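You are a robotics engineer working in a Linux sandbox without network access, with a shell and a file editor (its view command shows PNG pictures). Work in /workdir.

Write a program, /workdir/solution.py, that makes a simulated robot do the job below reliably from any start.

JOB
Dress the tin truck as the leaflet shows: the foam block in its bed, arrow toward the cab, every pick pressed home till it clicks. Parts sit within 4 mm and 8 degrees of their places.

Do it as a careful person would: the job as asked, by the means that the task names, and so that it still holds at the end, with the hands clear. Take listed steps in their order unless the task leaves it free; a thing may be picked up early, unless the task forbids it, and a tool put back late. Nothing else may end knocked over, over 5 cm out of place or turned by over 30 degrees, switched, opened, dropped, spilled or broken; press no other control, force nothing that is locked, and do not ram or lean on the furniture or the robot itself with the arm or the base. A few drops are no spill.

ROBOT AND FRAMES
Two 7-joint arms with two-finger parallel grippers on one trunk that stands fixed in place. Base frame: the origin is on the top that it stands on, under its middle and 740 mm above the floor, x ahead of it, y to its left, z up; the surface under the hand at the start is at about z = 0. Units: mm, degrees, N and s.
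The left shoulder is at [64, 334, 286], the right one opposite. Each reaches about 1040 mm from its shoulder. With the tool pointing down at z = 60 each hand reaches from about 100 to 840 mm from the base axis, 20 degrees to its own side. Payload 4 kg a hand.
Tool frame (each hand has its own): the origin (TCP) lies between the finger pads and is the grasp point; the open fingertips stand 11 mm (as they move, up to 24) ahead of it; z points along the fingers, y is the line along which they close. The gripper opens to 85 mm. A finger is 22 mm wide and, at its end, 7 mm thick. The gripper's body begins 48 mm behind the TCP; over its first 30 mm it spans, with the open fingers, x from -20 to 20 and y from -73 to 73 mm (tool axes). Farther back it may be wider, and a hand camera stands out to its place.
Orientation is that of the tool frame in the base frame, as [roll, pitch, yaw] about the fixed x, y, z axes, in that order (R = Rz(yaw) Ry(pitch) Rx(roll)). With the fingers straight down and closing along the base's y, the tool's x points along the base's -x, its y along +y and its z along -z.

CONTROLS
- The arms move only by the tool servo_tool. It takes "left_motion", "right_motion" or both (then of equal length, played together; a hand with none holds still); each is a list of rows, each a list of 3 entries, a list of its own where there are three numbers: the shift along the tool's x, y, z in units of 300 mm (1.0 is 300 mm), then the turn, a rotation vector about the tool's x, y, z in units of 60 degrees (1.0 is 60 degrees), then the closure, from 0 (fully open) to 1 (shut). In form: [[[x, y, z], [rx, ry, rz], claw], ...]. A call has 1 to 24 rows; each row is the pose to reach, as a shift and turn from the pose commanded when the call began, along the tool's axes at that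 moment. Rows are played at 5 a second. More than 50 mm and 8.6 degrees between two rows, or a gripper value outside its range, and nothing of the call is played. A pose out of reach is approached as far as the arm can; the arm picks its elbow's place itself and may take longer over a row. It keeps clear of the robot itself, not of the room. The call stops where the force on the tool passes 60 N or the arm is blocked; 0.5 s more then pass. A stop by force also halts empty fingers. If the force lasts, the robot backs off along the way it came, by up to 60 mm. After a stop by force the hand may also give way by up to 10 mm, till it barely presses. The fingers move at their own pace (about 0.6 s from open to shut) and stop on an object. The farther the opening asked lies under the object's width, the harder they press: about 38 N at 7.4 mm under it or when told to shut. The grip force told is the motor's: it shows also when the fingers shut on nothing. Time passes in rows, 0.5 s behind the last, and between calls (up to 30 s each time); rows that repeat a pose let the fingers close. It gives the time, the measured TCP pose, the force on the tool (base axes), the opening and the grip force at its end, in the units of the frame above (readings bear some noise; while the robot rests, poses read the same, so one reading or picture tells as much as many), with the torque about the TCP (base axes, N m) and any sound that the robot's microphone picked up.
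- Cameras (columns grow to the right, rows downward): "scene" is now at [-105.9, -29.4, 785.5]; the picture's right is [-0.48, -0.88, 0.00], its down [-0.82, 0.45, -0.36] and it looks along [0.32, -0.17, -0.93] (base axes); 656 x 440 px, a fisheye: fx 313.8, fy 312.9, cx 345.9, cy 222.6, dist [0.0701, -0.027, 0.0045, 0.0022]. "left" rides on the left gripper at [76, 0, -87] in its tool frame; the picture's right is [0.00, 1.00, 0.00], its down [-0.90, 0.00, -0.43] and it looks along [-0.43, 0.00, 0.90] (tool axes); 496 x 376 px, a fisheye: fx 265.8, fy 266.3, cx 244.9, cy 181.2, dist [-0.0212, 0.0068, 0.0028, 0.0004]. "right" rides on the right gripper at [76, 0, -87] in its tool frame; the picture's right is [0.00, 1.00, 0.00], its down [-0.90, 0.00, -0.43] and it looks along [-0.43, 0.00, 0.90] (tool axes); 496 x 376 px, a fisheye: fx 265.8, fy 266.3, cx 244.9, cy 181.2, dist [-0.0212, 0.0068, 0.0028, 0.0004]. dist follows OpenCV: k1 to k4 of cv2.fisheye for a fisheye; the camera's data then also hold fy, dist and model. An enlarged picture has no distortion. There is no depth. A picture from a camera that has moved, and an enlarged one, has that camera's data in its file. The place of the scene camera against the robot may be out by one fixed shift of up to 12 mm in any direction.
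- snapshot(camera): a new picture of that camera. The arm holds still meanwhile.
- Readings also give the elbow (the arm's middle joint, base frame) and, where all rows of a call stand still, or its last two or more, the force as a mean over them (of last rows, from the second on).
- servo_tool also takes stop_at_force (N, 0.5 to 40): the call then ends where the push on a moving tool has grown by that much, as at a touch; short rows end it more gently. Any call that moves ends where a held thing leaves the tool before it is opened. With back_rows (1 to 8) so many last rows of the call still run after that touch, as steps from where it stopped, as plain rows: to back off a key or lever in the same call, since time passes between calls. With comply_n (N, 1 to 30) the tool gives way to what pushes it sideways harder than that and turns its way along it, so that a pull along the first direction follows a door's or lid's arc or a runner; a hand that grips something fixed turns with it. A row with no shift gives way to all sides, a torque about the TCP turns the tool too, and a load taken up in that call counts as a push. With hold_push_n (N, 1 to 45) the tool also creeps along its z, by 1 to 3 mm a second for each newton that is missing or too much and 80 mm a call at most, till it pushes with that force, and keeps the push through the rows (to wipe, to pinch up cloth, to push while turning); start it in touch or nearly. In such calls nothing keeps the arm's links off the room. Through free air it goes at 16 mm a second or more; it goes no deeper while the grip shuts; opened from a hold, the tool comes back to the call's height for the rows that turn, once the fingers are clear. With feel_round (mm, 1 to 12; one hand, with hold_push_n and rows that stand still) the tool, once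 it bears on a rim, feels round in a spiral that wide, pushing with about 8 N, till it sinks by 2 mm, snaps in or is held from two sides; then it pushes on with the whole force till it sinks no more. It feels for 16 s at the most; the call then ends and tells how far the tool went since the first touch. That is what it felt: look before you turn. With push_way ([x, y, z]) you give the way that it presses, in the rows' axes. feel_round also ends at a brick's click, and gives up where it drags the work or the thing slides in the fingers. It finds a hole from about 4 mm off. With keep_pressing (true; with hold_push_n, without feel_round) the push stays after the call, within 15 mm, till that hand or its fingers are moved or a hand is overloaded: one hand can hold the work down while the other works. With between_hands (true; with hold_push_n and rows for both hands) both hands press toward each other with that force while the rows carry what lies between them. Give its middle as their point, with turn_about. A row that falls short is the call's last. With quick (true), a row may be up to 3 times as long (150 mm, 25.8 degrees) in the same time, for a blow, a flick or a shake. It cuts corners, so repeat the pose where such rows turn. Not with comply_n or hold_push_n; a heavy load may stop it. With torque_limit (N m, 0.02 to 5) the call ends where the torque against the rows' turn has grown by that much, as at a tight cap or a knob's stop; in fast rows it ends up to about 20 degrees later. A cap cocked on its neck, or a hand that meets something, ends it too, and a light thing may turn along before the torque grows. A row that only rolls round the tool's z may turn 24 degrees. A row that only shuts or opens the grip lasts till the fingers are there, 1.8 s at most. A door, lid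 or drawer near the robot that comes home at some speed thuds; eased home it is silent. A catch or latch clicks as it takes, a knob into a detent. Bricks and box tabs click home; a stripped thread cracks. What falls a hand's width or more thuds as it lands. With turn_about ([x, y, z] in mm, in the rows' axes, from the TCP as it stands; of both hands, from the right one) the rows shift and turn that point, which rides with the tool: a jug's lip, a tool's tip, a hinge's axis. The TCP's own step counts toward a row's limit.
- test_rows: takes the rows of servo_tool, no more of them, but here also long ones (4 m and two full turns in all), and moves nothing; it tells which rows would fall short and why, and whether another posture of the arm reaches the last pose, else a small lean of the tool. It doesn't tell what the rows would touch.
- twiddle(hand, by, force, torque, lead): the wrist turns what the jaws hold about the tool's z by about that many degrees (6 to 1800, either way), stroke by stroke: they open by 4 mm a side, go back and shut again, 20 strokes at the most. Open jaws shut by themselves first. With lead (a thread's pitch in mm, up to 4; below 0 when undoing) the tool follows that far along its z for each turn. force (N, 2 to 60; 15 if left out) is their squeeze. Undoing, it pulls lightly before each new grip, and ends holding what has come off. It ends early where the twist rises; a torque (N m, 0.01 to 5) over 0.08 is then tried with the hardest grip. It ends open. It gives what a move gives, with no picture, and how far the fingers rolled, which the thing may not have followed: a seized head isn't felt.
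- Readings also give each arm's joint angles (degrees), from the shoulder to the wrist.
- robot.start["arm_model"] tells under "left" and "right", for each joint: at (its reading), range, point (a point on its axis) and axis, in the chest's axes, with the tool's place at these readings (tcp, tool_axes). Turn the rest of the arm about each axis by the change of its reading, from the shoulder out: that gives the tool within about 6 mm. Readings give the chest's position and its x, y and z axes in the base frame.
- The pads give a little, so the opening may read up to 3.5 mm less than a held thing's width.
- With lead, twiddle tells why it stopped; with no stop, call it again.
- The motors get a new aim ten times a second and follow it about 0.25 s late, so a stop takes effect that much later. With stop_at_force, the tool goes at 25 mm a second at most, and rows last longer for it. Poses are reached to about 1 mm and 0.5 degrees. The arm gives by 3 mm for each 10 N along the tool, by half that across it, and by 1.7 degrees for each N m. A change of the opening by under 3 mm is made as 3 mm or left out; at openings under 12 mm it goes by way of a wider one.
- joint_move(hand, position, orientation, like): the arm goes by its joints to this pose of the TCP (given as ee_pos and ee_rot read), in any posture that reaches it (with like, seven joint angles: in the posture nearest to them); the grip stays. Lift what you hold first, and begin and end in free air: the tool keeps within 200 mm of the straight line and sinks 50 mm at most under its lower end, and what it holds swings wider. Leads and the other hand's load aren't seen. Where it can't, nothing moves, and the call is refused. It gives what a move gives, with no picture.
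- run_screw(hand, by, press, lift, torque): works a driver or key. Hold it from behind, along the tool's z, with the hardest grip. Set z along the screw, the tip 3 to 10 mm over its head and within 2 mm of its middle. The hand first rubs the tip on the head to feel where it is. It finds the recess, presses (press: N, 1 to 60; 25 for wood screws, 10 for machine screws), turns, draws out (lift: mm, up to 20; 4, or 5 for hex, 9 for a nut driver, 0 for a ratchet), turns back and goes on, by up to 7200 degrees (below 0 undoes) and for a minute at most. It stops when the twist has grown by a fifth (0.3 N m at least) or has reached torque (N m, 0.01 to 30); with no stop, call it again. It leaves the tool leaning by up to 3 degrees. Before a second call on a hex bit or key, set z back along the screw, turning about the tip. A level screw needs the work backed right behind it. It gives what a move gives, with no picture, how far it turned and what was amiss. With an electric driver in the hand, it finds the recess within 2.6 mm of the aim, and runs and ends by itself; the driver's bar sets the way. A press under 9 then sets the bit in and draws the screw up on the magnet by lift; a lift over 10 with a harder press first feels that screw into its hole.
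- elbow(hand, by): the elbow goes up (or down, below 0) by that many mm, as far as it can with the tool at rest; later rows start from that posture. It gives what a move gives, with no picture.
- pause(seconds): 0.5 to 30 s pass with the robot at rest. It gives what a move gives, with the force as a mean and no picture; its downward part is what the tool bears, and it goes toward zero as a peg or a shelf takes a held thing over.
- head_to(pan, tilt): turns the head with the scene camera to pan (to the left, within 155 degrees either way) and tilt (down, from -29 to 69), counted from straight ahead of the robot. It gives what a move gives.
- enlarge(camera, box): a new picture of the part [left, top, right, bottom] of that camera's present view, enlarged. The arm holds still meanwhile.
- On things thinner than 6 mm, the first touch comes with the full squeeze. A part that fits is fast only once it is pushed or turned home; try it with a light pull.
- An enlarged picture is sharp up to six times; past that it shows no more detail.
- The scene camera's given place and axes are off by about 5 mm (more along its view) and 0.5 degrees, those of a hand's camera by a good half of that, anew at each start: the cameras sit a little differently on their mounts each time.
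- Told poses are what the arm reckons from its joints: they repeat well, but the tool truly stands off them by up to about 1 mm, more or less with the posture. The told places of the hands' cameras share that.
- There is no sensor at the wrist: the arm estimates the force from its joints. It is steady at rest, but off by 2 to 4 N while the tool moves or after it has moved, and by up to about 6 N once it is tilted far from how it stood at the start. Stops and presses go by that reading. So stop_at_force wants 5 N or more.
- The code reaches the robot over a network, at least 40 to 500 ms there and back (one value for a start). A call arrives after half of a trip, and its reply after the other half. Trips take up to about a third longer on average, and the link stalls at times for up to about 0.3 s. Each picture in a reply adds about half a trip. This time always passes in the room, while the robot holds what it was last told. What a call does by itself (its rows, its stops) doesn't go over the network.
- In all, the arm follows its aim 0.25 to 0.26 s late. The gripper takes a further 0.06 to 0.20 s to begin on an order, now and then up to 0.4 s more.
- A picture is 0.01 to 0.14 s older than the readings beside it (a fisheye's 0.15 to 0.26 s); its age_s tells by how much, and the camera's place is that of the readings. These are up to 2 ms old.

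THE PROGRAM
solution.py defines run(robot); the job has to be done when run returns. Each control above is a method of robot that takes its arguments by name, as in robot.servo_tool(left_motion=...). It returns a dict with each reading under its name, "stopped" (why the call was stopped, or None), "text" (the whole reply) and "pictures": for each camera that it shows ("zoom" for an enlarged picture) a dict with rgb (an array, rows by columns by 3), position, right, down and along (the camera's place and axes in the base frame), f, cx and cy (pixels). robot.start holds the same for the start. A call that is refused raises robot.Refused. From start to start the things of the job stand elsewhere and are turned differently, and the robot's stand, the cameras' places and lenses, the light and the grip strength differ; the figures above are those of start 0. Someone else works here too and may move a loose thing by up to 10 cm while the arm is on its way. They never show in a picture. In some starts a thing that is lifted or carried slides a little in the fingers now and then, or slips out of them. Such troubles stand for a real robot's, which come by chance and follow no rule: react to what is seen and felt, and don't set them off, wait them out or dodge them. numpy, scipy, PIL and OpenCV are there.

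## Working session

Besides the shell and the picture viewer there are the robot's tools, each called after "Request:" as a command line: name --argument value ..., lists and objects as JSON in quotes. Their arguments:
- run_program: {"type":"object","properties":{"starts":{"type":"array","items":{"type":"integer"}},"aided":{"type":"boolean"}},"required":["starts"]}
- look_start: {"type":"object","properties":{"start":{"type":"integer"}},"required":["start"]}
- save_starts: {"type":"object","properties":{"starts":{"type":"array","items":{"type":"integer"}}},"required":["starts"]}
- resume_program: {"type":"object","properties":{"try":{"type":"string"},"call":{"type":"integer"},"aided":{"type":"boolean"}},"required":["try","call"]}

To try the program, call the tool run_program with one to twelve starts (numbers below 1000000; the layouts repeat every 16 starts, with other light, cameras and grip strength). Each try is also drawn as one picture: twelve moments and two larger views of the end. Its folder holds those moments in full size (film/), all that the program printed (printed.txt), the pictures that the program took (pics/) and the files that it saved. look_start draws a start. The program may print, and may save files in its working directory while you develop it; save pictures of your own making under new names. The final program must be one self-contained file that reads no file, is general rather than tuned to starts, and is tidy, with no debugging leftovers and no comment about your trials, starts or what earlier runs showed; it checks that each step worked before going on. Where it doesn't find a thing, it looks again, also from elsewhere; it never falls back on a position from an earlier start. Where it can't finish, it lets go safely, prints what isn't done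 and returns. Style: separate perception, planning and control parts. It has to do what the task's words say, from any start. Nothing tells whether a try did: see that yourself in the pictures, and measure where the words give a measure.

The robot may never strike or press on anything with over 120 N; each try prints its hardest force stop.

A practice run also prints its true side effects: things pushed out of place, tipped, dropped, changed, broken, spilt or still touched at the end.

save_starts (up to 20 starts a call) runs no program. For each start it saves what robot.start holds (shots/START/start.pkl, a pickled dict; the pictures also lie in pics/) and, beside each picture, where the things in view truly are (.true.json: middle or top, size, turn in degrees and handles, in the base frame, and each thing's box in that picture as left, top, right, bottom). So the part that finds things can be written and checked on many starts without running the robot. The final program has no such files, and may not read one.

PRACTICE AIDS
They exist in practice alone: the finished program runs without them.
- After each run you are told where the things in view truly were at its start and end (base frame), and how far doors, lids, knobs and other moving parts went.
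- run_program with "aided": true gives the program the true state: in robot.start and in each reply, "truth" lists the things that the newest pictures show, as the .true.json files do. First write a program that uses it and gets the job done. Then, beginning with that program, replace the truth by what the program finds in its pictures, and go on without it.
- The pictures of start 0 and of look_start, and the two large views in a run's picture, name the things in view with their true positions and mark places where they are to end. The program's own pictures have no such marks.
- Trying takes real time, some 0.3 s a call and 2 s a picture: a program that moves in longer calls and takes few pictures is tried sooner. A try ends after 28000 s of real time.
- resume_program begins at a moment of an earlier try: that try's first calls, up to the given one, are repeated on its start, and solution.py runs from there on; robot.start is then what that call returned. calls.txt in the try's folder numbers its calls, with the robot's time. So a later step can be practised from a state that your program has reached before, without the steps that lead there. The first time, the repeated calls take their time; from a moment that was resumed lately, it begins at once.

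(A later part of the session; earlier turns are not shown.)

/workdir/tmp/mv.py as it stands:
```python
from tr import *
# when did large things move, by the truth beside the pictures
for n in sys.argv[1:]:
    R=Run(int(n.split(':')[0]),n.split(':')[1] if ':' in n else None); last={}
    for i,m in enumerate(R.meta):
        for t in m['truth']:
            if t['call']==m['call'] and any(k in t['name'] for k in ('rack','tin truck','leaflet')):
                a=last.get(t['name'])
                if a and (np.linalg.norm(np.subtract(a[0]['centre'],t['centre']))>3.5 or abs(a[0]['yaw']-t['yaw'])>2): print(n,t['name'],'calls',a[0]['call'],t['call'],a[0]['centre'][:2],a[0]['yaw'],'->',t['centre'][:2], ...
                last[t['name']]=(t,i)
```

Request:
run_program --starts '[77,79,81,87,85,90,94,88]' --aided true

```text
start 77: the program ran to its end; ended at 1499 s after 727 calls; force stops 0; side effects: none; picture: runs/033_start77/film.png
truly, at the start (base frame, mm): bare tin truck middle [295.0, -93.0, 124.0], turned 90.0 degrees; floral foam block middle [420.0, -421.0, 56.0], turned -89.0 degrees; orange blossom pick middle [271.0, -361.0, 23.0], turned -161.0 degrees; orange blossom pick middle [370.0, 221.0, 23.0], turned 59.0 degrees; purple blossom pick middle [541.0, -382.0, 23.0], turned -20.0 degrees; purple blossom pick middle [550.0, 102.0, 23.0], turned -152.0 degrees; yellow blossom pick middle [526.0, -253.0, 23.0], turned -121.0 degrees; short red leaf pick middle [422.0, -605.0, 6.0], turned 97.0 degrees; short red leaf pick middle [440.0, 54.0, 78.0], turned 47.0 degrees; tall green leaf pick middle [18.0, -149.0, 6.0], turned 44.0 degrees; tall green leaf pick middle [228.0, -670.0, 6.0], turned -104.0 degrees; pink pumpkin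 pick middle [154.0, -629.0, 27.0], turned -119.0 degrees; cream pumpkin pick middle [510.0, -52.0, 26.0], turned 145.0 degrees; black sign pick middle [247.0, -500.0, 69.0], turned 90.0 degrees; bare truck rear wheels middle [295.0, -235.0, 40.0], turned to -0.0 degrees (shut 0.0, open 360.0); bare truck front wheels middle [295.0, 40.0, 40.0], turned to -0.0 degrees (shut 0.0, open 360.0)
truly, at the end (base frame, mm): bare tin truck middle [295.0, -86.0, 124.0], turned 90.0 degrees; floral foam block middle [296.0, -214.0, 102.0], turned 90.0 degrees; orange blossom pick middle [341.0, -184.0, 138.0], turned 7.0 degrees; orange blossom pick middle [251.0, -236.0, 138.0], turned -90.0 degrees; purple blossom pick middle [341.0, -236.0, 138.0], turned 55.0 degrees; purple blossom pick middle [251.0, -184.0, 138.0], turned 70.0 degrees; yellow blossom pick middle [296.0, -282.0, 138.0], turned 88.0 degrees; short red leaf pick middle [339.0, -280.0, 175.0], turned -90.0 degrees; short red leaf pick middle [253.0, -280.0, 175.0], turned 90.0 degrees; tall green leaf pick middle [251.0, -145.0, 196.0], turned 90.0 degrees; tall green leaf pick middle [341.0, -145.0, 196.0], turned -92.0 degrees; pink pumpkin pick middle [296.0, -164.0, 176.0], turned -75.0 degrees; cream pumpkin pick middle [296.0, -228.0, 173.0], turned 154.0 degrees; black sign pick middle [284.0, -197.0, 193.0], turned 90.0 degrees; square pick rack middle [285.0, -500.0, 17.0], turned 90.0 degrees
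truly, parts that move: bare truck rear wheels turns from 0 (shut) to 360 (open) degrees: -0 at the start, -3.6 to 10.5 on the way, 9.8 at the end; bare truck front wheels turns from 0 (shut) to 360 (open) degrees: -0 at the start, -0.4 to 9.8 on the way, 9.8 at the end
490 setback: the purple blossom is no longer where it was
home 12 t 1499 cpu 122 mem 391 pics 137

start 79: the program ran to its end; ended at 1388 s after 756 calls; force stops 0; side effects: none; picture: runs/033_start79/film.png
truly, at the start (base frame, mm): bare tin truck middle [295.0, -142.0, 124.0], turned 90.0 degrees; floral foam block middle [416.0, -474.0, 56.0], turned 177.0 degrees; orange blossom pick middle [473.0, -654.0, 23.0], turned -136.0 degrees; orange blossom pick middle [550.0, -131.0, 23.0], turned 70.0 degrees; purple blossom pick middle [286.0, -415.0, 23.0], turned 5.0 degrees; purple blossom pick middle [528.0, -294.0, 23.0], turned 131.0 degrees; yellow blossom pick middle [453.0, -351.0, 23.0], turned -42.0 degrees; short red leaf pick middle [274.0, -659.0, 78.0], turned 91.0 degrees; short red leaf pick middle [515.0, 34.0, 6.0], turned -160.0 degrees; tall green leaf pick middle [323.0, -728.0, 6.0], turned -110.0 degrees; tall green leaf pick middle [195.0, -398.0, 6.0], turned 27.0 degrees; pink pumpkin pick middle [249.0, -732.0, 28.0], turned 31.0 degrees; cream pumpkin pick middle [538.0, 222.0, 26.0], turned -89.0 degrees; black sign pick middle [197.0, -586.0, 69.0], turned 91.0 degrees; truck leaflet middle [25.0, -656.0, 133.0], turned 93.0 degrees; long pick rack middle [441.0, -24.0, 17.0], turned 90.0 degrees
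truly, at the end (base frame, mm): bare tin truck middle [295.0, -145.0, 124.0], turned 90.0 degrees; floral foam block middle [296.0, -276.0, 102.0], turned 90.0 degrees; orange blossom pick middle [251.0, -298.0, 138.0], turned 129.0 degrees; orange blossom pick middle [341.0, -246.0, 138.0], turned 101.0 degrees; purple blossom pick middle [251.0, -246.0, 138.0], turned -144.0 degrees; purple blossom pick middle [341.0, -298.0, 138.0], turned -69.0 degrees; yellow blossom pick middle [295.0, -344.0, 138.0], turned 177.0 degrees; short red leaf pick middle [252.0, -342.0, 175.0], turned 91.0 degrees; short red leaf pick middle [338.0, -342.0, 175.0], turned 90.0 degrees; tall green leaf pick middle [341.0, -207.0, 196.0], turned 90.0 degrees; tall green leaf pick middle [251.0, -207.0, 196.0], turned -91.0 degrees; pink pumpkin pick middle [296.0, -226.0, 176.0], turned -176.0 degrees; cream pumpkin pick middle [296.0, -290.0, 173.0], turned -169.0 degrees; black sign pick middle [284.0, -259.0, 193.0], turned 90.0 degrees; square pick rack middle [231.0, -585.0, 17.0], turned 89.0 degrees; truck leaflet middle [25.0, -656.0, 133.0], turned 93.0 degrees
truly, parts that move: bare truck front wheels turns from 0 (shut) to 360 (open) degrees: -0 at the start, -6.2 to 1.6 on the way, -3.8 at the end; bare truck rear wheels turns from 0 (shut) to 360 (open) degrees: -0 at the start, -6.2 to 1.6 on the way, -3.8 at the end
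1216 setback: the pick sits in the hand otherwise than planned
home 12 t 1388 cpu 118 mem 357 pics 143

start 81: the program ran to its end; ended at 1567 s after 726 calls; force stops 0; side effects: none; picture: runs/033_start81/film.png
truly, at the start (base frame, mm): bare tin truck middle [245.0, -143.0, 124.0], turned 90.0 degrees; floral foam block middle [458.0, -562.0, 56.0], turned 73.0 degrees; orange blossom pick middle [488.0, -116.0, 23.0], turned -79.0 degrees; orange blossom pick middle [503.0, 16.0, 23.0], turned 145.0 degrees; purple blossom pick middle [339.0, -616.0, 23.0], turned 21.0 degrees; purple blossom pick middle [502.0, -353.0, 23.0], turned 61.0 degrees; yellow blossom pick middle [392.0, -356.0, 23.0], turned -5.0 degrees; short red leaf pick middle [119.0, -557.0, 6.0], turned -161.0 degrees; short red leaf pick middle [402.0, 256.0, 6.0], turned -36.0 degrees; tall green leaf pick middle [213.0, -531.0, 43.0], turned -134.0 degrees; tall green leaf pick middle [148.0, -634.0, 6.0], turned 179.0 degrees; pink pumpkin pick middle [134.0, -487.0, 28.0], turned -9.0 degrees; cream pumpkin pick middle [392.0, 161.0, 26.0], turned 49.0 degrees; black sign pick middle [197.0, -550.0, 69.0], turned 90.0 degrees; long pick rack middle [410.0, -100.0, 17.0], turned 90.0 degrees; bare truck front wheels middle [245.0, -10.0, 40.0], turned to -0.0 degrees (shut 0.0, open 360.0)
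truly, at the end (base frame, mm): bare tin truck middle [245.0, -141.0, 124.0], turned 90.0 degrees; floral foam block middle [246.0, -271.0, 102.0], turned 90.0 degrees; orange blossom pick middle [201.0, -293.0, 138.0], turned -13.0 degrees; orange blossom pick middle [291.0, -241.0, 138.0], turned -151.0 degrees; purple blossom pick middle [201.0, -241.0, 138.0], turned -8.0 degrees; purple blossom pick middle [291.0, -293.0, 138.0], turned 47.0 degrees; yellow blossom pick middle [245.0, -339.0, 138.0], turned -31.0 degrees; short red leaf pick middle [202.0, -337.0, 175.0], turned 90.0 degrees; short red leaf pick middle [288.0, -337.0, 175.0], turned -92.0 degrees; tall green leaf pick middle [291.0, -202.0, 196.0], turned -91.0 degrees; tall green leaf pick middle [201.0, -202.0, 196.0], turned -90.0 degrees; pink pumpkin pick middle [246.0, -221.0, 176.0], turned -143.0 degrees; cream pumpkin pick middle [246.0, -285.0, 173.0], turned 126.0 degrees; black sign pick middle [234.0, -254.0, 193.0], turned -90.0 degrees; square pick rack middle [235.0, -550.0, 17.0], turned 90.0 degrees
truly, parts that move: bare truck front wheels turns from 0 (shut) to 360 (open) degrees: -0 at the start, -3 to 3.5 on the way, 2.1 at the end; bare truck rear wheels turns from 0 (shut) to 360 (open) degrees: -0 at the start, -3.4 to 4 on the way, 2 at the end
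home 12 t 1567 cpu 140 mem 361 pics 139

start 87: the program ran to its end; ended at 1787 s after 915 calls; force stops 0; side effects: none; picture: runs/033_start87/film.png
truly, at the start (base frame, mm): bare tin truck middle [245.0, -142.0, 124.0], turned 90.0 degrees; floral foam block middle [447.0, -495.0, 56.0], turned 93.0 degrees; orange blossom pick middle [406.0, -263.0, 41.0], turned 92.0 degrees; orange blossom pick middle [495.0, -181.0, 23.0], turned 32.0 degrees; purple blossom pick middle [338.0, -891.0, 33.0], turned 155.0 degrees; purple blossom pick middle [486.0, 17.0, 23.0], turned 11.0 degrees; yellow blossom pick middle [278.0, -402.0, 23.0], turned 95.0 degrees; short red leaf pick middle [397.0, -342.0, 6.0], turned 46.0 degrees; short red leaf pick middle [415.0, 152.0, 6.0], turned 66.0 degrees; tall green leaf pick middle [382.0, -676.0, 6.0], turned -5.0 degrees; tall green leaf pick middle [487.0, -305.0, 6.0], turned -158.0 degrees; pink pumpkin pick middle [151.0, -715.0, 27.0], turned -89.0 degrees; cream pumpkin pick middle [451.0, -104.0, 24.0], turned 50.0 degrees; black sign pick middle [197.0, -550.0, 69.0], turned 90.0 degrees; long pick rack middle [400.0, -76.0, 17.0], turned 92.0 degrees; bare truck front wheels middle [245.0, -10.0, 40.0], turned to -0.0 degrees (shut 0.0, open 360.0)
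truly, at the end (base frame, mm): bare tin truck middle [244.0, -134.0, 124.0], turned 90.0 degrees; floral foam block middle [244.0, -264.0, 102.0], turned 90.0 degrees; orange blossom pick middle [199.0, -286.0, 138.0], turned 65.0 degrees; orange blossom pick middle [289.0, -234.0, 138.0], turned -152.0 degrees; purple blossom pick middle [289.0, -286.0, 138.0], turned 87.0 degrees; purple blossom pick middle [199.0, -234.0, 138.0], turned -140.0 degrees; yellow blossom pick middle [244.0, -332.0, 138.0], turned -55.0 degrees; short red leaf pick middle [287.0, -330.0, 175.0], turned -93.0 degrees; short red leaf pick middle [201.0, -330.0, 175.0], turned -89.0 degrees; tall green leaf pick middle [199.0, -195.0, 196.0], turned 89.0 degrees; tall green leaf pick middle [289.0, -195.0, 196.0], turned 91.0 degrees; pink pumpkin pick middle [244.0, -214.0, 176.0], turned -64.0 degrees; cream pumpkin pick middle [244.0, -278.0, 173.0], turned 90.0 degrees; black sign pick middle [232.0, -247.0, 193.0], turned -89.0 degrees; square pick rack middle [235.0, -550.0, 17.0], turned 90.0 degrees
truly, parts that move: bare truck front wheels turns from 0 (shut) to 360 (open) degrees: -0 at the start, -0.3 to 52.3 on the way, 12.5 at the end; bare truck rear wheels turns from 0 (shut) to 360 (open) degrees: -0 at the start, -2.3 to 54 on the way, 11.9 at the end
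441 setback: the purple blossom has slipped out of the fingers
628 setback: the purple blossom has slipped out of the fingers
684 setback: the grip does not suit the hole
1023 setback: the pink pumpkin has slipped out of the fingers
1487 setback: the green leaf missed its hole
1575 setback: the right arm did not get to its goal
1586 setback: the green leaf has slipped out of the fingers
home 12 t 1786 cpu 160 mem 352 pics 182

start 85: the program ran to its end; ended at 1628 s after 778 calls; force stops 0; side effects: none; picture: runs/033_start85/film.png
truly, at the start (base frame, mm): bare tin truck middle [247.0, -160.0, 124.0], turned 90.0 degrees; floral foam block middle [508.0, -574.0, 56.0], turned -4.0 degrees; orange blossom pick middle [380.0, -394.0, 23.0], turned -2.0 degrees; orange blossom pick middle [579.0, -113.0, 23.0], turned 62.0 degrees; purple blossom pick middle [544.0, -359.0, 23.0], turned -171.0 degrees; purple blossom pick middle [481.0, 239.0, 23.0], turned -41.0 degrees; yellow blossom pick middle [567.0, -224.0, 23.0], turned 115.0 degrees; short red leaf pick middle [245.0, -755.0, 6.0], turned -52.0 degrees; short red leaf pick middle [329.0, 122.0, 6.0], turned 101.0 degrees; tall green leaf pick middle [210.0, -535.0, 6.0], turned 164.0 degrees; tall green leaf pick middle [595.0, -426.0, 5.0], turned 58.0 degrees; pink pumpkin pick middle [372.0, -550.0, 51.0], turned 90.0 degrees; cream pumpkin pick middle [597.0, 59.0, 26.0], turned -5.0 degrees; black sign pick middle [297.0, -550.0, 69.0], turned 90.0 degrees; bare truck rear wheels middle [248.0, -302.0, 40.0], turned to -0.0 degrees (shut 0.0, open 360.0); long pick rack middle [510.0, -100.0, 17.0], turned 90.0 degrees
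truly, at the end (base frame, mm): bare tin truck middle [247.0, -159.0, 124.0], turned 90.0 degrees; floral foam block middle [247.0, -291.0, 102.0], turned 90.0 degrees; orange blossom pick middle [292.0, -260.0, 138.0], turned 81.0 degrees; orange blossom pick middle [202.0, -313.0, 138.0], turned 120.0 degrees; purple blossom pick middle [292.0, -312.0, 138.0], turned -74.0 degrees; purple blossom pick middle [202.0, -261.0, 138.0], turned 72.0 degrees; yellow blossom pick middle [247.0, -359.0, 138.0], turned -38.0 degrees; short red leaf pick middle [290.0, -356.0, 175.0], turned 90.0 degrees; short red leaf pick middle [204.0, -357.0, 175.0], turned 90.0 degrees; tall green leaf pick middle [292.0, -221.0, 196.0], turned -90.0 degrees; tall green leaf pick middle [202.0, -222.0, 196.0], turned -90.0 degrees; pink pumpkin pick middle [247.0, -241.0, 176.0], turned -50.0 degrees; cream pumpkin pick middle [247.0, -305.0, 173.0], turned 167.0 degrees; black sign pick middle [235.0, -274.0, 193.0], turned -90.0 degrees; square pick rack middle [335.0, -550.0, 17.0], turned 90.0 degrees; truck leaflet middle [34.0, -621.0, 133.0], turned 90.0 degrees
truly, parts that move: bare truck rear wheels turns from 0 (shut) to 360 (open) degrees: -0 at the start, -3.3 to 5.5 on the way, 1.6 at the end; bare truck front wheels turns from 0 (shut) to 360 (open) degrees: -0 at the start, -3.3 to 5.5 on the way, 1.6 at the end
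1490 setback: no place from which to see the pick in the hand
home 12 t 1628 cpu 156 mem 358 pics 149

start 90: the program ran to its end; ended at 1471 s after 768 calls; force stops 0; side effects: none; picture: runs/033_start90/film.png
truly, at the start (base frame, mm): bare tin truck middle [345.0, -143.0, 124.0], turned 90.0 degrees; floral foam block middle [536.0, -519.0, 56.0], turned 103.0 degrees; orange blossom pick middle [622.0, -203.0, 23.0], turned -87.0 degrees; orange blossom pick middle [487.0, 202.0, 23.0], turned 99.0 degrees; purple blossom pick middle [189.0, -396.0, 23.0], turned -146.0 degrees; purple blossom pick middle [564.0, -165.0, 23.0], turned 87.0 degrees; yellow blossom pick middle [550.0, -366.0, 23.0], turned -35.0 degrees; short red leaf pick middle [198.0, -716.0, 6.0], turned 143.0 degrees; short red leaf pick middle [447.0, -94.0, 53.0], turned 36.0 degrees; tall green leaf pick middle [364.0, -745.0, 6.0], turned 50.0 degrees; tall green leaf pick middle [442.0, -693.0, 6.0], turned 115.0 degrees; pink pumpkin pick middle [357.0, -413.0, 33.0], turned 85.0 degrees; cream pumpkin pick middle [574.0, -28.0, 27.0], turned -39.0 degrees; black sign pick middle [297.0, -550.0, 69.0], turned 90.0 degrees; square pick rack middle [335.0, -550.0, 17.0], turned 90.0 degrees; bare truck rear wheels middle [345.0, -285.0, 40.0], turned to 0.0 degrees (shut 0.0, open 360.0)
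truly, at the end (base frame, mm): bare tin truck middle [345.0, -143.0, 124.0], turned 90.0 degrees; floral foam block middle [346.0, -272.0, 102.0], turned 90.0 degrees; orange blossom pick middle [391.0, -242.0, 138.0], turned -120.0 degrees; orange blossom pick middle [301.0, -294.0, 138.0], turned -91.0 degrees; purple blossom pick middle [301.0, -242.0, 138.0], turned -45.0 degrees; purple blossom pick middle [391.0, -294.0, 138.0], turned -76.0 degrees; yellow blossom pick middle [346.0, -340.0, 138.0], turned 179.0 degrees; short red leaf pick middle [389.0, -338.0, 175.0], turned 89.0 degrees; short red leaf pick middle [303.0, -338.0, 175.0], turned -91.0 degrees; tall green leaf pick middle [301.0, -203.0, 196.0], turned -89.0 degrees; tall green leaf pick middle [391.0, -203.0, 196.0], turned -91.0 degrees; pink pumpkin pick middle [346.0, -222.0, 176.0], turned 113.0 degrees; cream pumpkin pick middle [346.0, -286.0, 173.0], turned 150.0 degrees; black sign pick middle [334.0, -255.0, 193.0], turned 90.0 degrees; square pick rack middle [335.0, -550.0, 17.0], turned 90.0 degrees; truck leaflet middle [55.0, -665.0, 133.0], turned 88.0 degrees
truly, parts that move: bare truck rear wheels turns from 0 (shut) to 360 (open) degrees: 0 at the start, -9.8 to 1.3 on the way, -0.3 at the end; bare truck front wheels turns from 0 (shut) to 360 (open) degrees: 0 at the start, -5.6 to 0.8 on the way, -0.1 at the end
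home 12 t 1471 cpu 126 mem 362 pics 145

start 94: the program ran to its end; ended at 1720 s after 830 calls; force stops 0; side effects: none; picture: runs/033_start94/film.png
truly, at the start (base frame, mm): bare tin truck middle [345.0, -142.0, 124.0], turned 90.0 degrees; floral foam block middle [518.0, -527.0, 56.0], turned -139.0 degrees; orange blossom pick middle [553.0, -363.0, 23.0], turned -8.0 degrees; orange blossom pick middle [515.0, 184.0, 23.0], turned 140.0 degrees; purple blossom pick middle [261.0, -701.0, 23.0], turned -95.0 degrees; purple blossom pick middle [594.0, -161.0, 23.0], turned 4.0 degrees; yellow blossom pick middle [587.0, -6.0, 23.0], turned -78.0 degrees; short red leaf pick middle [461.0, -82.0, 6.0], turned -176.0 degrees; tall green leaf pick middle [297.0, -475.0, 99.0], turned 14.0 degrees; tall green leaf pick middle [217.0, -639.0, 6.0], turned -11.0 degrees; pink pumpkin pick middle [360.0, -696.0, 27.0], turned 3.0 degrees; cream pumpkin pick middle [589.0, -275.0, 26.0], turned 112.0 degrees; black sign pick middle [297.0, -550.0, 69.0], turned 90.0 degrees; bare truck rear wheels middle [345.0, -285.0, 40.0], turned to -0.0 degrees (shut 0.0, open 360.0); bare truck front wheels middle [345.0, -10.0, 40.0], turned to -0.0 degrees (shut 0.0, open 360.0); long pick rack middle [510.0, -100.0, 17.0], turned 90.0 degrees
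truly, at the end (base frame, mm): bare tin truck middle [345.0, -133.0, 124.0], turned 90.0 degrees; floral foam block middle [344.0, -264.0, 102.0], turned 90.0 degrees; orange blossom pick middle [389.0, -234.0, 138.0], turned 167.0 degrees; orange blossom pick middle [299.0, -286.0, 138.0], turned -103.0 degrees; purple blossom pick middle [389.0, -286.0, 138.0], turned -111.0 degrees; purple blossom pick middle [299.0, -234.0, 138.0], turned -162.0 degrees; yellow blossom pick middle [344.0, -332.0, 138.0], turned -178.0 degrees; short red leaf pick middle [387.0, -330.0, 175.0], turned 91.0 degrees; short red leaf pick middle [301.0, -330.0, 175.0], turned 90.0 degrees; tall green leaf pick middle [299.0, -195.0, 196.0], turned 91.0 degrees; tall green leaf pick middle [389.0, -195.0, 196.0], turned 90.0 degrees; pink pumpkin pick middle [344.0, -214.0, 176.0], turned -119.0 degrees; cream pumpkin pick middle [344.0, -278.0, 173.0], turned 144.0 degrees; black sign pick middle [332.0, -247.0, 193.0], turned 89.0 degrees; square pick rack middle [332.0, -542.0, 17.0], turned 89.0 degrees; truck leaflet middle [47.0, -657.0, 133.0], turned 92.0 degrees
truly, parts that move: bare truck rear wheels turns from 0 (shut) to 360 (open) degrees: -0 at the start, -2 to 116.3 on the way, 13.6 at the end; bare truck front wheels turns from 0 (shut) to 360 (open) degrees: -0 at the start, -2 to 115.5 on the way, 13.6 at the end
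985 setback: no way to bring the red leaf to its hole
1108 setback: the red leaf is not where it was seen
home 12 t 1720 cpu 195 mem 385 pics 174

start 88: the program ran to its end; ended at 1571 s after 821 calls; force stops 0; side effects: none; picture: runs/033_start88/film.png
truly, at the start (base frame, mm): bare tin truck middle [245.0, -143.0, 124.0], turned 90.0 degrees; floral foam block middle [440.0, -533.0, 56.0], turned 73.0 degrees; orange blossom pick middle [493.0, -333.0, 23.0], turned 95.0 degrees; orange blossom pick middle [251.0, 144.0, 23.0], turned 9.0 degrees; purple blossom pick middle [421.0, -356.0, 23.0], turned 25.0 degrees; purple blossom pick middle [504.0, -142.0, 23.0], turned -61.0 degrees; yellow blossom pick middle [507.0, -239.0, 23.0], turned -154.0 degrees; short red leaf pick middle [206.0, -398.0, 6.0], turned 58.0 degrees; short red leaf pick middle [375.0, -60.0, 32.0], turned -146.0 degrees; tall green leaf pick middle [162.0, -733.0, 6.0], turned -147.0 degrees; tall green leaf pick middle [320.0, -705.0, 6.0], turned 83.0 degrees; pink pumpkin pick middle [103.0, -534.0, 27.0], turned -136.0 degrees; cream pumpkin pick middle [410.0, -138.0, 49.0], turned 90.0 degrees; black sign pick middle [211.0, -541.0, 69.0], turned 82.0 degrees; truck leaflet middle [-55.0, -633.0, 133.0], turned 91.0 degrees; long pick rack middle [410.0, -100.0, 17.0], turned 90.0 degrees
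truly, at the end (base frame, mm): bare tin truck middle [245.0, -133.0, 124.0], turned 90.0 degrees; floral foam block middle [246.0, -265.0, 102.0], turned 90.0 degrees; orange blossom pick middle [291.0, -235.0, 138.0], turned 73.0 degrees; orange blossom pick middle [201.0, -287.0, 138.0], turned 122.0 degrees; purple blossom pick middle [291.0, -287.0, 138.0], turned 173.0 degrees; purple blossom pick middle [201.0, -235.0, 138.0], turned 118.0 degrees; yellow blossom pick middle [246.0, -333.0, 138.0], turned -68.0 degrees; short red leaf pick middle [289.0, -331.0, 175.0], turned 90.0 degrees; short red leaf pick middle [203.0, -331.0, 175.0], turned 90.0 degrees; tall green leaf pick middle [201.0, -196.0, 196.0], turned 90.0 degrees; tall green leaf pick middle [291.0, -196.0, 196.0], turned -92.0 degrees; pink pumpkin pick middle [246.0, -215.0, 176.0], turned -41.0 degrees; cream pumpkin pick middle [246.0, -279.0, 173.0], turned 120.0 degrees; black sign pick middle [234.0, -248.0, 193.0], turned -90.0 degrees; square pick rack middle [248.0, -546.0, 17.0], turned 82.0 degrees
truly, parts that move: bare truck front wheels turns from 0 (shut) to 360 (open) degrees: -0 at the start, -3.8 to 115 on the way, 14 at the end; bare truck rear wheels turns from 0 (shut) to 360 (open) degrees: -0 at the start, -3.8 to 116.6 on the way, 114.6 at the end
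568 setback: the grip does not suit the hole
856 setback: the cream pumpkin is no longer where it was
home 12 t 1571 cpu 141 mem 358 pics 159
```

```bash
cd /workdir; f=runs/033_start87/log.txt; awk '($1>=395 && $1<=445)||($1>=590 && $1<=690)||($1>=1545 && $1<=1590)' $f | grep -v "inhand\|truth\|aim_again\|  \. .*gap [0-9.]* 0\.[0-9]  *$" | cut -c1-170 | head -90
```

```text
 396.8 #190 p50     . r [ 203.9 -292.5  207.4] F [ 0.1 -0.2  3.7] gap 0.0 31.8  
 396.8 #190 p50   push_home right [[ 203.8 -292.6  195.6] z[-14   0 -99] x[ 99   0 -14]]
 399.0 #191 p50      . r [ 205.4 -291.9  197.4] F [-0.4 -0.5 14.9] gap 0.0 29.8  snap
 399.9 #192 p50   = push_home True 
 400.9 #193 p50 plant 2
 400.9 #193 p50  examine <purple blossom [448.  13.   8.] ax[87 -5 50] s0.55 sp13.9 err[-38.   -4.2 -14.9] dt-30(t90)>
 411.0 #199 p52   = find (<purple blossom [485.  17.  23.] ax[-98 -19   0] s0.82 sp2.0 err[-1.4 -0.2 -0.1] dt0(t90)>) 
 411.0 #199 p52  = examine (<purple blossom [485.  17.  23.] ax[-98 -19   0] s0.82 sp2.0 err[-1.4 -0.2 -0.1] dt0(t90)>,()) 
 411.0 #199 p52  = best_taking <right <stem z-20 lean90 bite10.0 op22> c0.0 dep[0. 0. 0.]> 
 411.0 #199 p52  take <purple blossom [485.  17.  23.] ax[-98 -19   0] s0.82 sp2.0 err[-1.4 -0.2 -0.1] dt0(t90)> <right <stem z-20 lean90 bite10.0 op22> c0.0 dep[0. 0. 0.
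 415.8 #200 p52   park left
 429.0 #207 p53     . r [512.9  26.3  35.2] F [ 0.3 -1.   2.7] gap 4.8 36.3  
 431.1 #208 p53     . r [512.3  25.9  69.6] F [-1.   0.2  0.1] gap 0.0 32.6 stopped in row 8 (right hand): the held thing left the tool 
 434.2 #210 p53  !! take the purple blossom has slipped out of the fingers
 434.2 #210 p53  look_at_foam
 438.3 #212 p54  = look_at_foam () 
 438.3 #212 p54  search (purple blossom)
 441.3 #215 p56   = find (<purple blossom [451.   3.  37.] ax[   4   -2 -100] s0.69 sp15.0 err[-0.8  1.2  2.1] dt-3(t180)>) 
 441.3 #215 p56 !! plant the purple blossom has slipped out of the fingers
 441.3 #215 p56 PRINT setback: the purple blossom has slipped out of the fingers
 441.3 #215 p56 plant 2
 441.3 #215 p56  examine <purple blossom [ 346. -863.   27.] ax[-28 -72 -64] s0.51 sp15.3 err[ 7.9 28.  -6. ] dt-6(t136)>
 590.1 #292 p67     . l [455.7  11.8  72. ] F [ 2.  -3.8  1.4] gap 5.3 36.9  
 593.9 #293 p67     . l [455.7  12.1 142.1] F [ 2.5 -1.7  1.5] gap 5.3 36.5  
 593.9 #293 p67  hand_over <head z20 lean28 bite9.0 op59>
 597.9 #295 p67   joint_move left [  8.  40.  -2.  95. -55.  72. 131.] [  9.  40.   0.  95. -57.  73. 132.] stopped (left hand): the held thing left the tool; the command
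 597.9 #295 p67   park right
 621.5 #305 p67  !! hand_over the purple blossom has slipped out of the fingers
 621.5 #305 p67  look_at_foam
 624.4 #307 p68  = look_at_foam () 
 624.4 #307 p68  search (purple blossom)
 627.5 #310 p70   = find (<purple blossom [474. -66.  31.] ax[ -2  86 -52] s0.69 sp16.8 err[-6.   0.7 14.7] dt57(t64)>) 
 627.5 #310 p70 !! plant the purple blossom has slipped out of the fingers
 627.5 #310 p70 PRINT setback: the purple blossom has slipped out of the fingers
 627.5 #310 p70 plant 3
 627.5 #310 p70  examine <purple blossom [474. -66.  31.] ax[ -2  86 -52] s0.69 sp16.8 err[-6.   0.7 14.7] dt57(t64)>
 631.2 #312 p71   park right
 640.3 #316 p72   = find (<purple blossom [480. -67.  18.] ax[-32  83  46] s0.76 sp2.1 err[-0.4 -0.   1.8] dt-1(t64)>) 
 640.3 #316 p72  = examine (<purple blossom [480. -67.  18.] ax[-32  83  46] s0.76 sp2.1 err[-0.4 -0.   1.8] dt-1(t64)>,()) 
 640.3 #316 p72  = best_taking <right <head z19 lean28 bite9.0 op59> c0.1 dep[0. 0. 0.]> cpu3
 640.3 #316 p72  take <purple blossom [480. -67.  18.] ax[-32  83  46] s0.76 sp2.1 err[-0.4 -0.   1.8] dt-1(t64)> <right <head z19 lean28 bite9.0 op59> c0.1 dep[0. 0. 0.]
 640.3 #316 p72   park left
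 667.4 #325 p73     . r [475.6 -49.5  33.4] F [-1.9  1.4  0.4] gap 43.7 30.3  
 671.3 #326 p73     . r [475.6 -49.7 104. ] F [-0.7  0.9  0.9] gap 43.7 29.9  
 671.3 #326 p73  show 3
 684.1 #331 p74   follow_foam True [-0.4 -0.8  0.4] 0.1 [ 240.1 -266.8   45.7]
 684.1 #331 p74  = show True 
 684.1 #331 p74  measure
 684.1 #333 p76  insert 3
 684.1 #333 p76  !! insert the grip does not suit the hole
 684.1 #333 p76 !! plant the grip does not suit the hole
 684.1 #333 p76 PRINT setback: the grip does not suit the hole
 684.1 #333 p76 plant 3
 684.1 #333 p76  hand_over <stem z-20 lean-90 bite10.0 op22>
 687.6 #334 p76   park left
1549.0 #793 p161  = examine (<green leaf [ 381. -678.    6.] ax[-10 -99  -2] s0.79 sp0.7 err[-0.6 -1.9 -0. ] dt0(t91) dyaw-1>,()) 
1549.0 #793 p161  = best_taking <right <stem z26 lean-90 bite5.9 op22> c0.1 dep[0. 0. 0.]> 
1549.0 #793 p161  take <green leaf [ 381. -678.    6.] ax[-10 -99  -2] s0.79 sp0.7 err[-0.6 -1.9 -0. ] dt0(t91) dyaw-1> <right <stem z26 lean-90 bite5.9 op22> c0.1 dep[0.
1561.2 #799 p162     . r [ 386.  -638.7   25.2] F [-0.4  0.7  4.2] gap 4.8 36.2  
1565.0 #800 p162     . r [ 386.  -639.2   95.3] F [0.  2.1 0.8] gap 4.8 36.5  
1565.0 #800 p162  hand_over <face z136 lean-0 bite9.0 op24>
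1566.6 #801 p162   park left
1575.1 #804 p162   joint_move right [ -30.   30.   12.  107.  -46.   70. -103.] [ -28.   27.   14.  115.  -74.   80. -119.] stopped (right hand): the held thing left the 
1575.1 #804 p162  !! hand_over the right arm did not get to its goal
1575.1 #804 p162 !! plant the right arm did not get to its goal
1575.1 #804 p162 PRINT setback: the right arm did not get to its goal
1575.1 #804 p162 plant 10
1578.0 #806 p162  look_at_foam
1583.2 #809 p163  = look_at_foam () 
1583.2 #809 p163  search (green leaf)
1586.4 #812 p165   = find (<green leaf [ 486. -355.   -0.] ax[-99 -14   3] s0.68 sp10.6 err[ 0.3 -0.3 -3.2] dt-0(t89) dyaw-1>) 
1586.4 #812 p165 !! plant the green leaf has slipped out of the fingers
1586.4 #812 p165 PRINT setback: the green leaf has slipped out of the fingers
1586.4 #812 p165 plant 10
1586.4 #812 p165  examine <green leaf [ 486. -355.   -0.] ax[-99 -14   3] s0.68 sp10.6 err[ 0.3 -0.3 -3.2] dt-0(t89) dyaw-1>
```

```bash
cd /workdir; f=runs/033_start94/log.txt; awk '($1>=930 && $1<=1230)' $f | grep -v "inhand\|truth\|aim_again\|  \. .*gap [0-9.]* 0\.[0-9]  *$" | cut -c1-170 | head -60; PYTHONPATH=$PYTHONPATH:dev python tmp/mv.py 94
```

```text
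 930.7 #457 p93     . r [ 341.7 -233.4  215.2] F [-2.2  3.8  2.8] gap 55.2 34.9 stopped in row 14 (right hand): FORCE 
 933.0 #459 p93     . r [ 346.4 -233.6  221.8] F [0.  3.  1.8] gap 55.2 35.1  
 936.6 #460 p93     . r [ 346.7 -232.9  215. ] F [-1.3  2.1  2.7] gap 55.2 35.3 stopped in row 14 (right hand): FORCE 
 938.6 #462 p93     . r [ 344.2 -236.1  221.7] F [-0.1  3.7  3.2] gap 55.2 35.3  
 942.1 #463 p93     . r [ 344.4 -236.1  215.2] F [-1.2  2.4  2.6] gap 55.2 35.1 stopped in row 14 (right hand): FORCE 
 944.3 #465 p93     . r [ 343.9 -231.2  221.8] F [-0.3  3.6  2.7] gap 55.2 35.7  
 948.8 #466 p93     . r [ 343.8 -231.2  208.4] F [-1.3  1.9  2.5] gap 55.2 35.3  
 950.5 #467 p93     . r [ 343.5 -231.9  199.8] F [-0.5  4.2  2.3] gap 55.2 35.1  
 950.5 #467 p93  = insert <ins yaw-172 short3 c0.4> 
 953.5 #469 p93  press_round <pink pumpkin [ 343. -222.  177.] ax[  0   0 100] s0.00 sp9.0 err[-0.1  1.2  5. ] dt0(t0)> 6
 953.5 #469 p93   park left
 962.0 #472 p93   joint_move right [ -6.   3. -12. 110. -20.  71. -40.] [  3.   3.  -2. 110. -20.  71. -40.] None None
 967.8 #475 p93   push_home right [[ 343.4 -224.4  231.2] z[   0    0 -100] x[ 97 -26   0]]
 973.7 #480 p93      . r [ 344.2 -224.1  228.8] F [-3.4  1.8 15.7] gap 22.8 1.9  snap
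 975.2 #481 p93   = push_home True 
 976.3 #482 p93 plant 7
 976.3 #482 p93  examine <red leaf [461. -84.   6.] ax[ -8  99 -10] s0.73 sp4.2 err[ 0.4 -1.6  0.5] dt3(t92) dyaw0>
 985.0 #488 p95  = examine (<red leaf [460. -80.   6.] ax[ -8 100  -3] s0.65 sp0.9 err[-1.   1.9 -0.1] dt-1(t92) dyaw1>,()) 
 985.0 #488 p95  make_room <red leaf [460. -80.   6.] ax[ -8 100  -3] s0.65 sp0.9 err[-1.   1.9 -0.1] dt-1(t92) dyaw1> 7 None
 985.0 #488 p95   = best_taking <right <stem z-20 lean-100 bite3.7 op22> c11.3 dep[26. 81.  2.]> 
 985.0 #488 p95   shove [36.  -0.2 -0. ]
 985.0 #488 p95   !! shove no way to push the rack
 985.0 #488 p95  = make_room False cpu13
 985.0 #488 p95 !! plant no way to bring the red leaf to its hole
 985.0 #488 p95 PRINT setback: no way to bring the red leaf to its hole
 985.0 #488 p95 plant 7
 985.0 #488 p95  examine <red leaf [469. -88.  83.] ax[-2 85 52] s0.51 sp13.9 err[ 7.8 -5.7 77.3] dt-33(t92) dyaw21>
1009.2 #494 p97   = find () 
1009.2 #494 p97  !! examine the red leaf is not where it was seen
1009.2 #494 p97  look_at_foam
1013.9 #497 p98  = look_at_foam () 
1013.9 #497 p98  search (red leaf)
1017.0 #500 p100   = find () 
1023.1 #503 p102   = find () cpu4
1032.0 #507 p104   = find () cpu4
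1039.1 #510 p106   = find () cpu3
1045.9 #511 p106   joint_move left [ 69.   1. -16.  88.   5.  81. -25.] [ 84.   1.   0.  88.   5.  81. -25.] None None
1045.9 #513 p108   = find () 
1049.8 #516 p110   = find () 
1061.6 #519 p110   joint_move left [  61.    1.   -6.   88.    7.  100. -142.] [  68.    1.    0.   88.    7.  100. -142.] None None
1061.6 #521 p112   = find () 
1066.5 #524 p114   = find () cpu5
1074.1 #527 p116   = find () 
1081.7 #530 p118   = find () 
1086.4 #533 p120   = find () 
1086.4 #533 p120   look_aslant [ 333.9 -550.    90. ] [-1. -0.  0.]
1092.1 #535 p121   = look_aslant  
1092.1 #535 p121   = find (<red leaf [ 317. -328.    0.] ax[95 32 -5] s0.36 sp27.5 err[ 1.6  4.2 -5.7] dt1(t92) dyaw1>) 
1092.1 #535 p121   look_aslant [ 333.9 -550.    90. ] [0.7 0.7 0. ]
1102.2 #539 p122   = look_aslant  
1102.2 #539 p122   = find (<red leaf [ 317. -328.    0.] ax[95 32 -5] s0.36 sp27.5 err[ 1.6  4.2 -5.7] dt1(t92) dyaw1>) 
1102.2 #539 p122   look_aslant [ 344.7 -358.1   20. ] [-0. -1.  0.]
1108.4 #542 p123   = look_aslant  
1108.4 #542 p123   = find (<red leaf [ 317. -343.   16.] ax[ 87  46 -20] s0.54 sp25.8 err[  2.  -10.7  10.3] dt10(t92) dyaw8>) 
1108.4 #542 p123 !! plant the red leaf is not where it was seen
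1108.4 #542 p123 PRINT setback: the red leaf is not where it was seen
1108.4 #542 p123 plant 7
1108.4 #542 p123  examine <red leaf [ 317. -343.   16.] ax[ 87  46 -20] s0.54 sp25.8 err[  2.  -10.7  10.3] dt10(t92) dyaw8>
1117.5 #547 p125  = examine (<red leaf [ 316. -332.    6.] ax[96 29 -3] s0.70 sp0.8 err[ 1.1  0.2 -0.1] dt-0(t92) dyaw0>,()) 
1117.5 #547 p125  make_room <red leaf [ 316. -332.    6.] ax[96 29 -3] s0.70 sp0.8 err[ 1.1  0.2 -0.1] dt-0(t92) dyaw0> 7 None
94 bare tin truck calls 547 555 [345.0, -140.0] 90.0 -> [345.0, -62.0] 90.0
94 long pick rack calls 616 625 [510.0, -100.0] 90.0 -> [542.0, -99.0] 90.0
94 square pick rack calls 758 788 [335.0, -550.0] 90.0 -> [332.0, -542.0] 89.0
```

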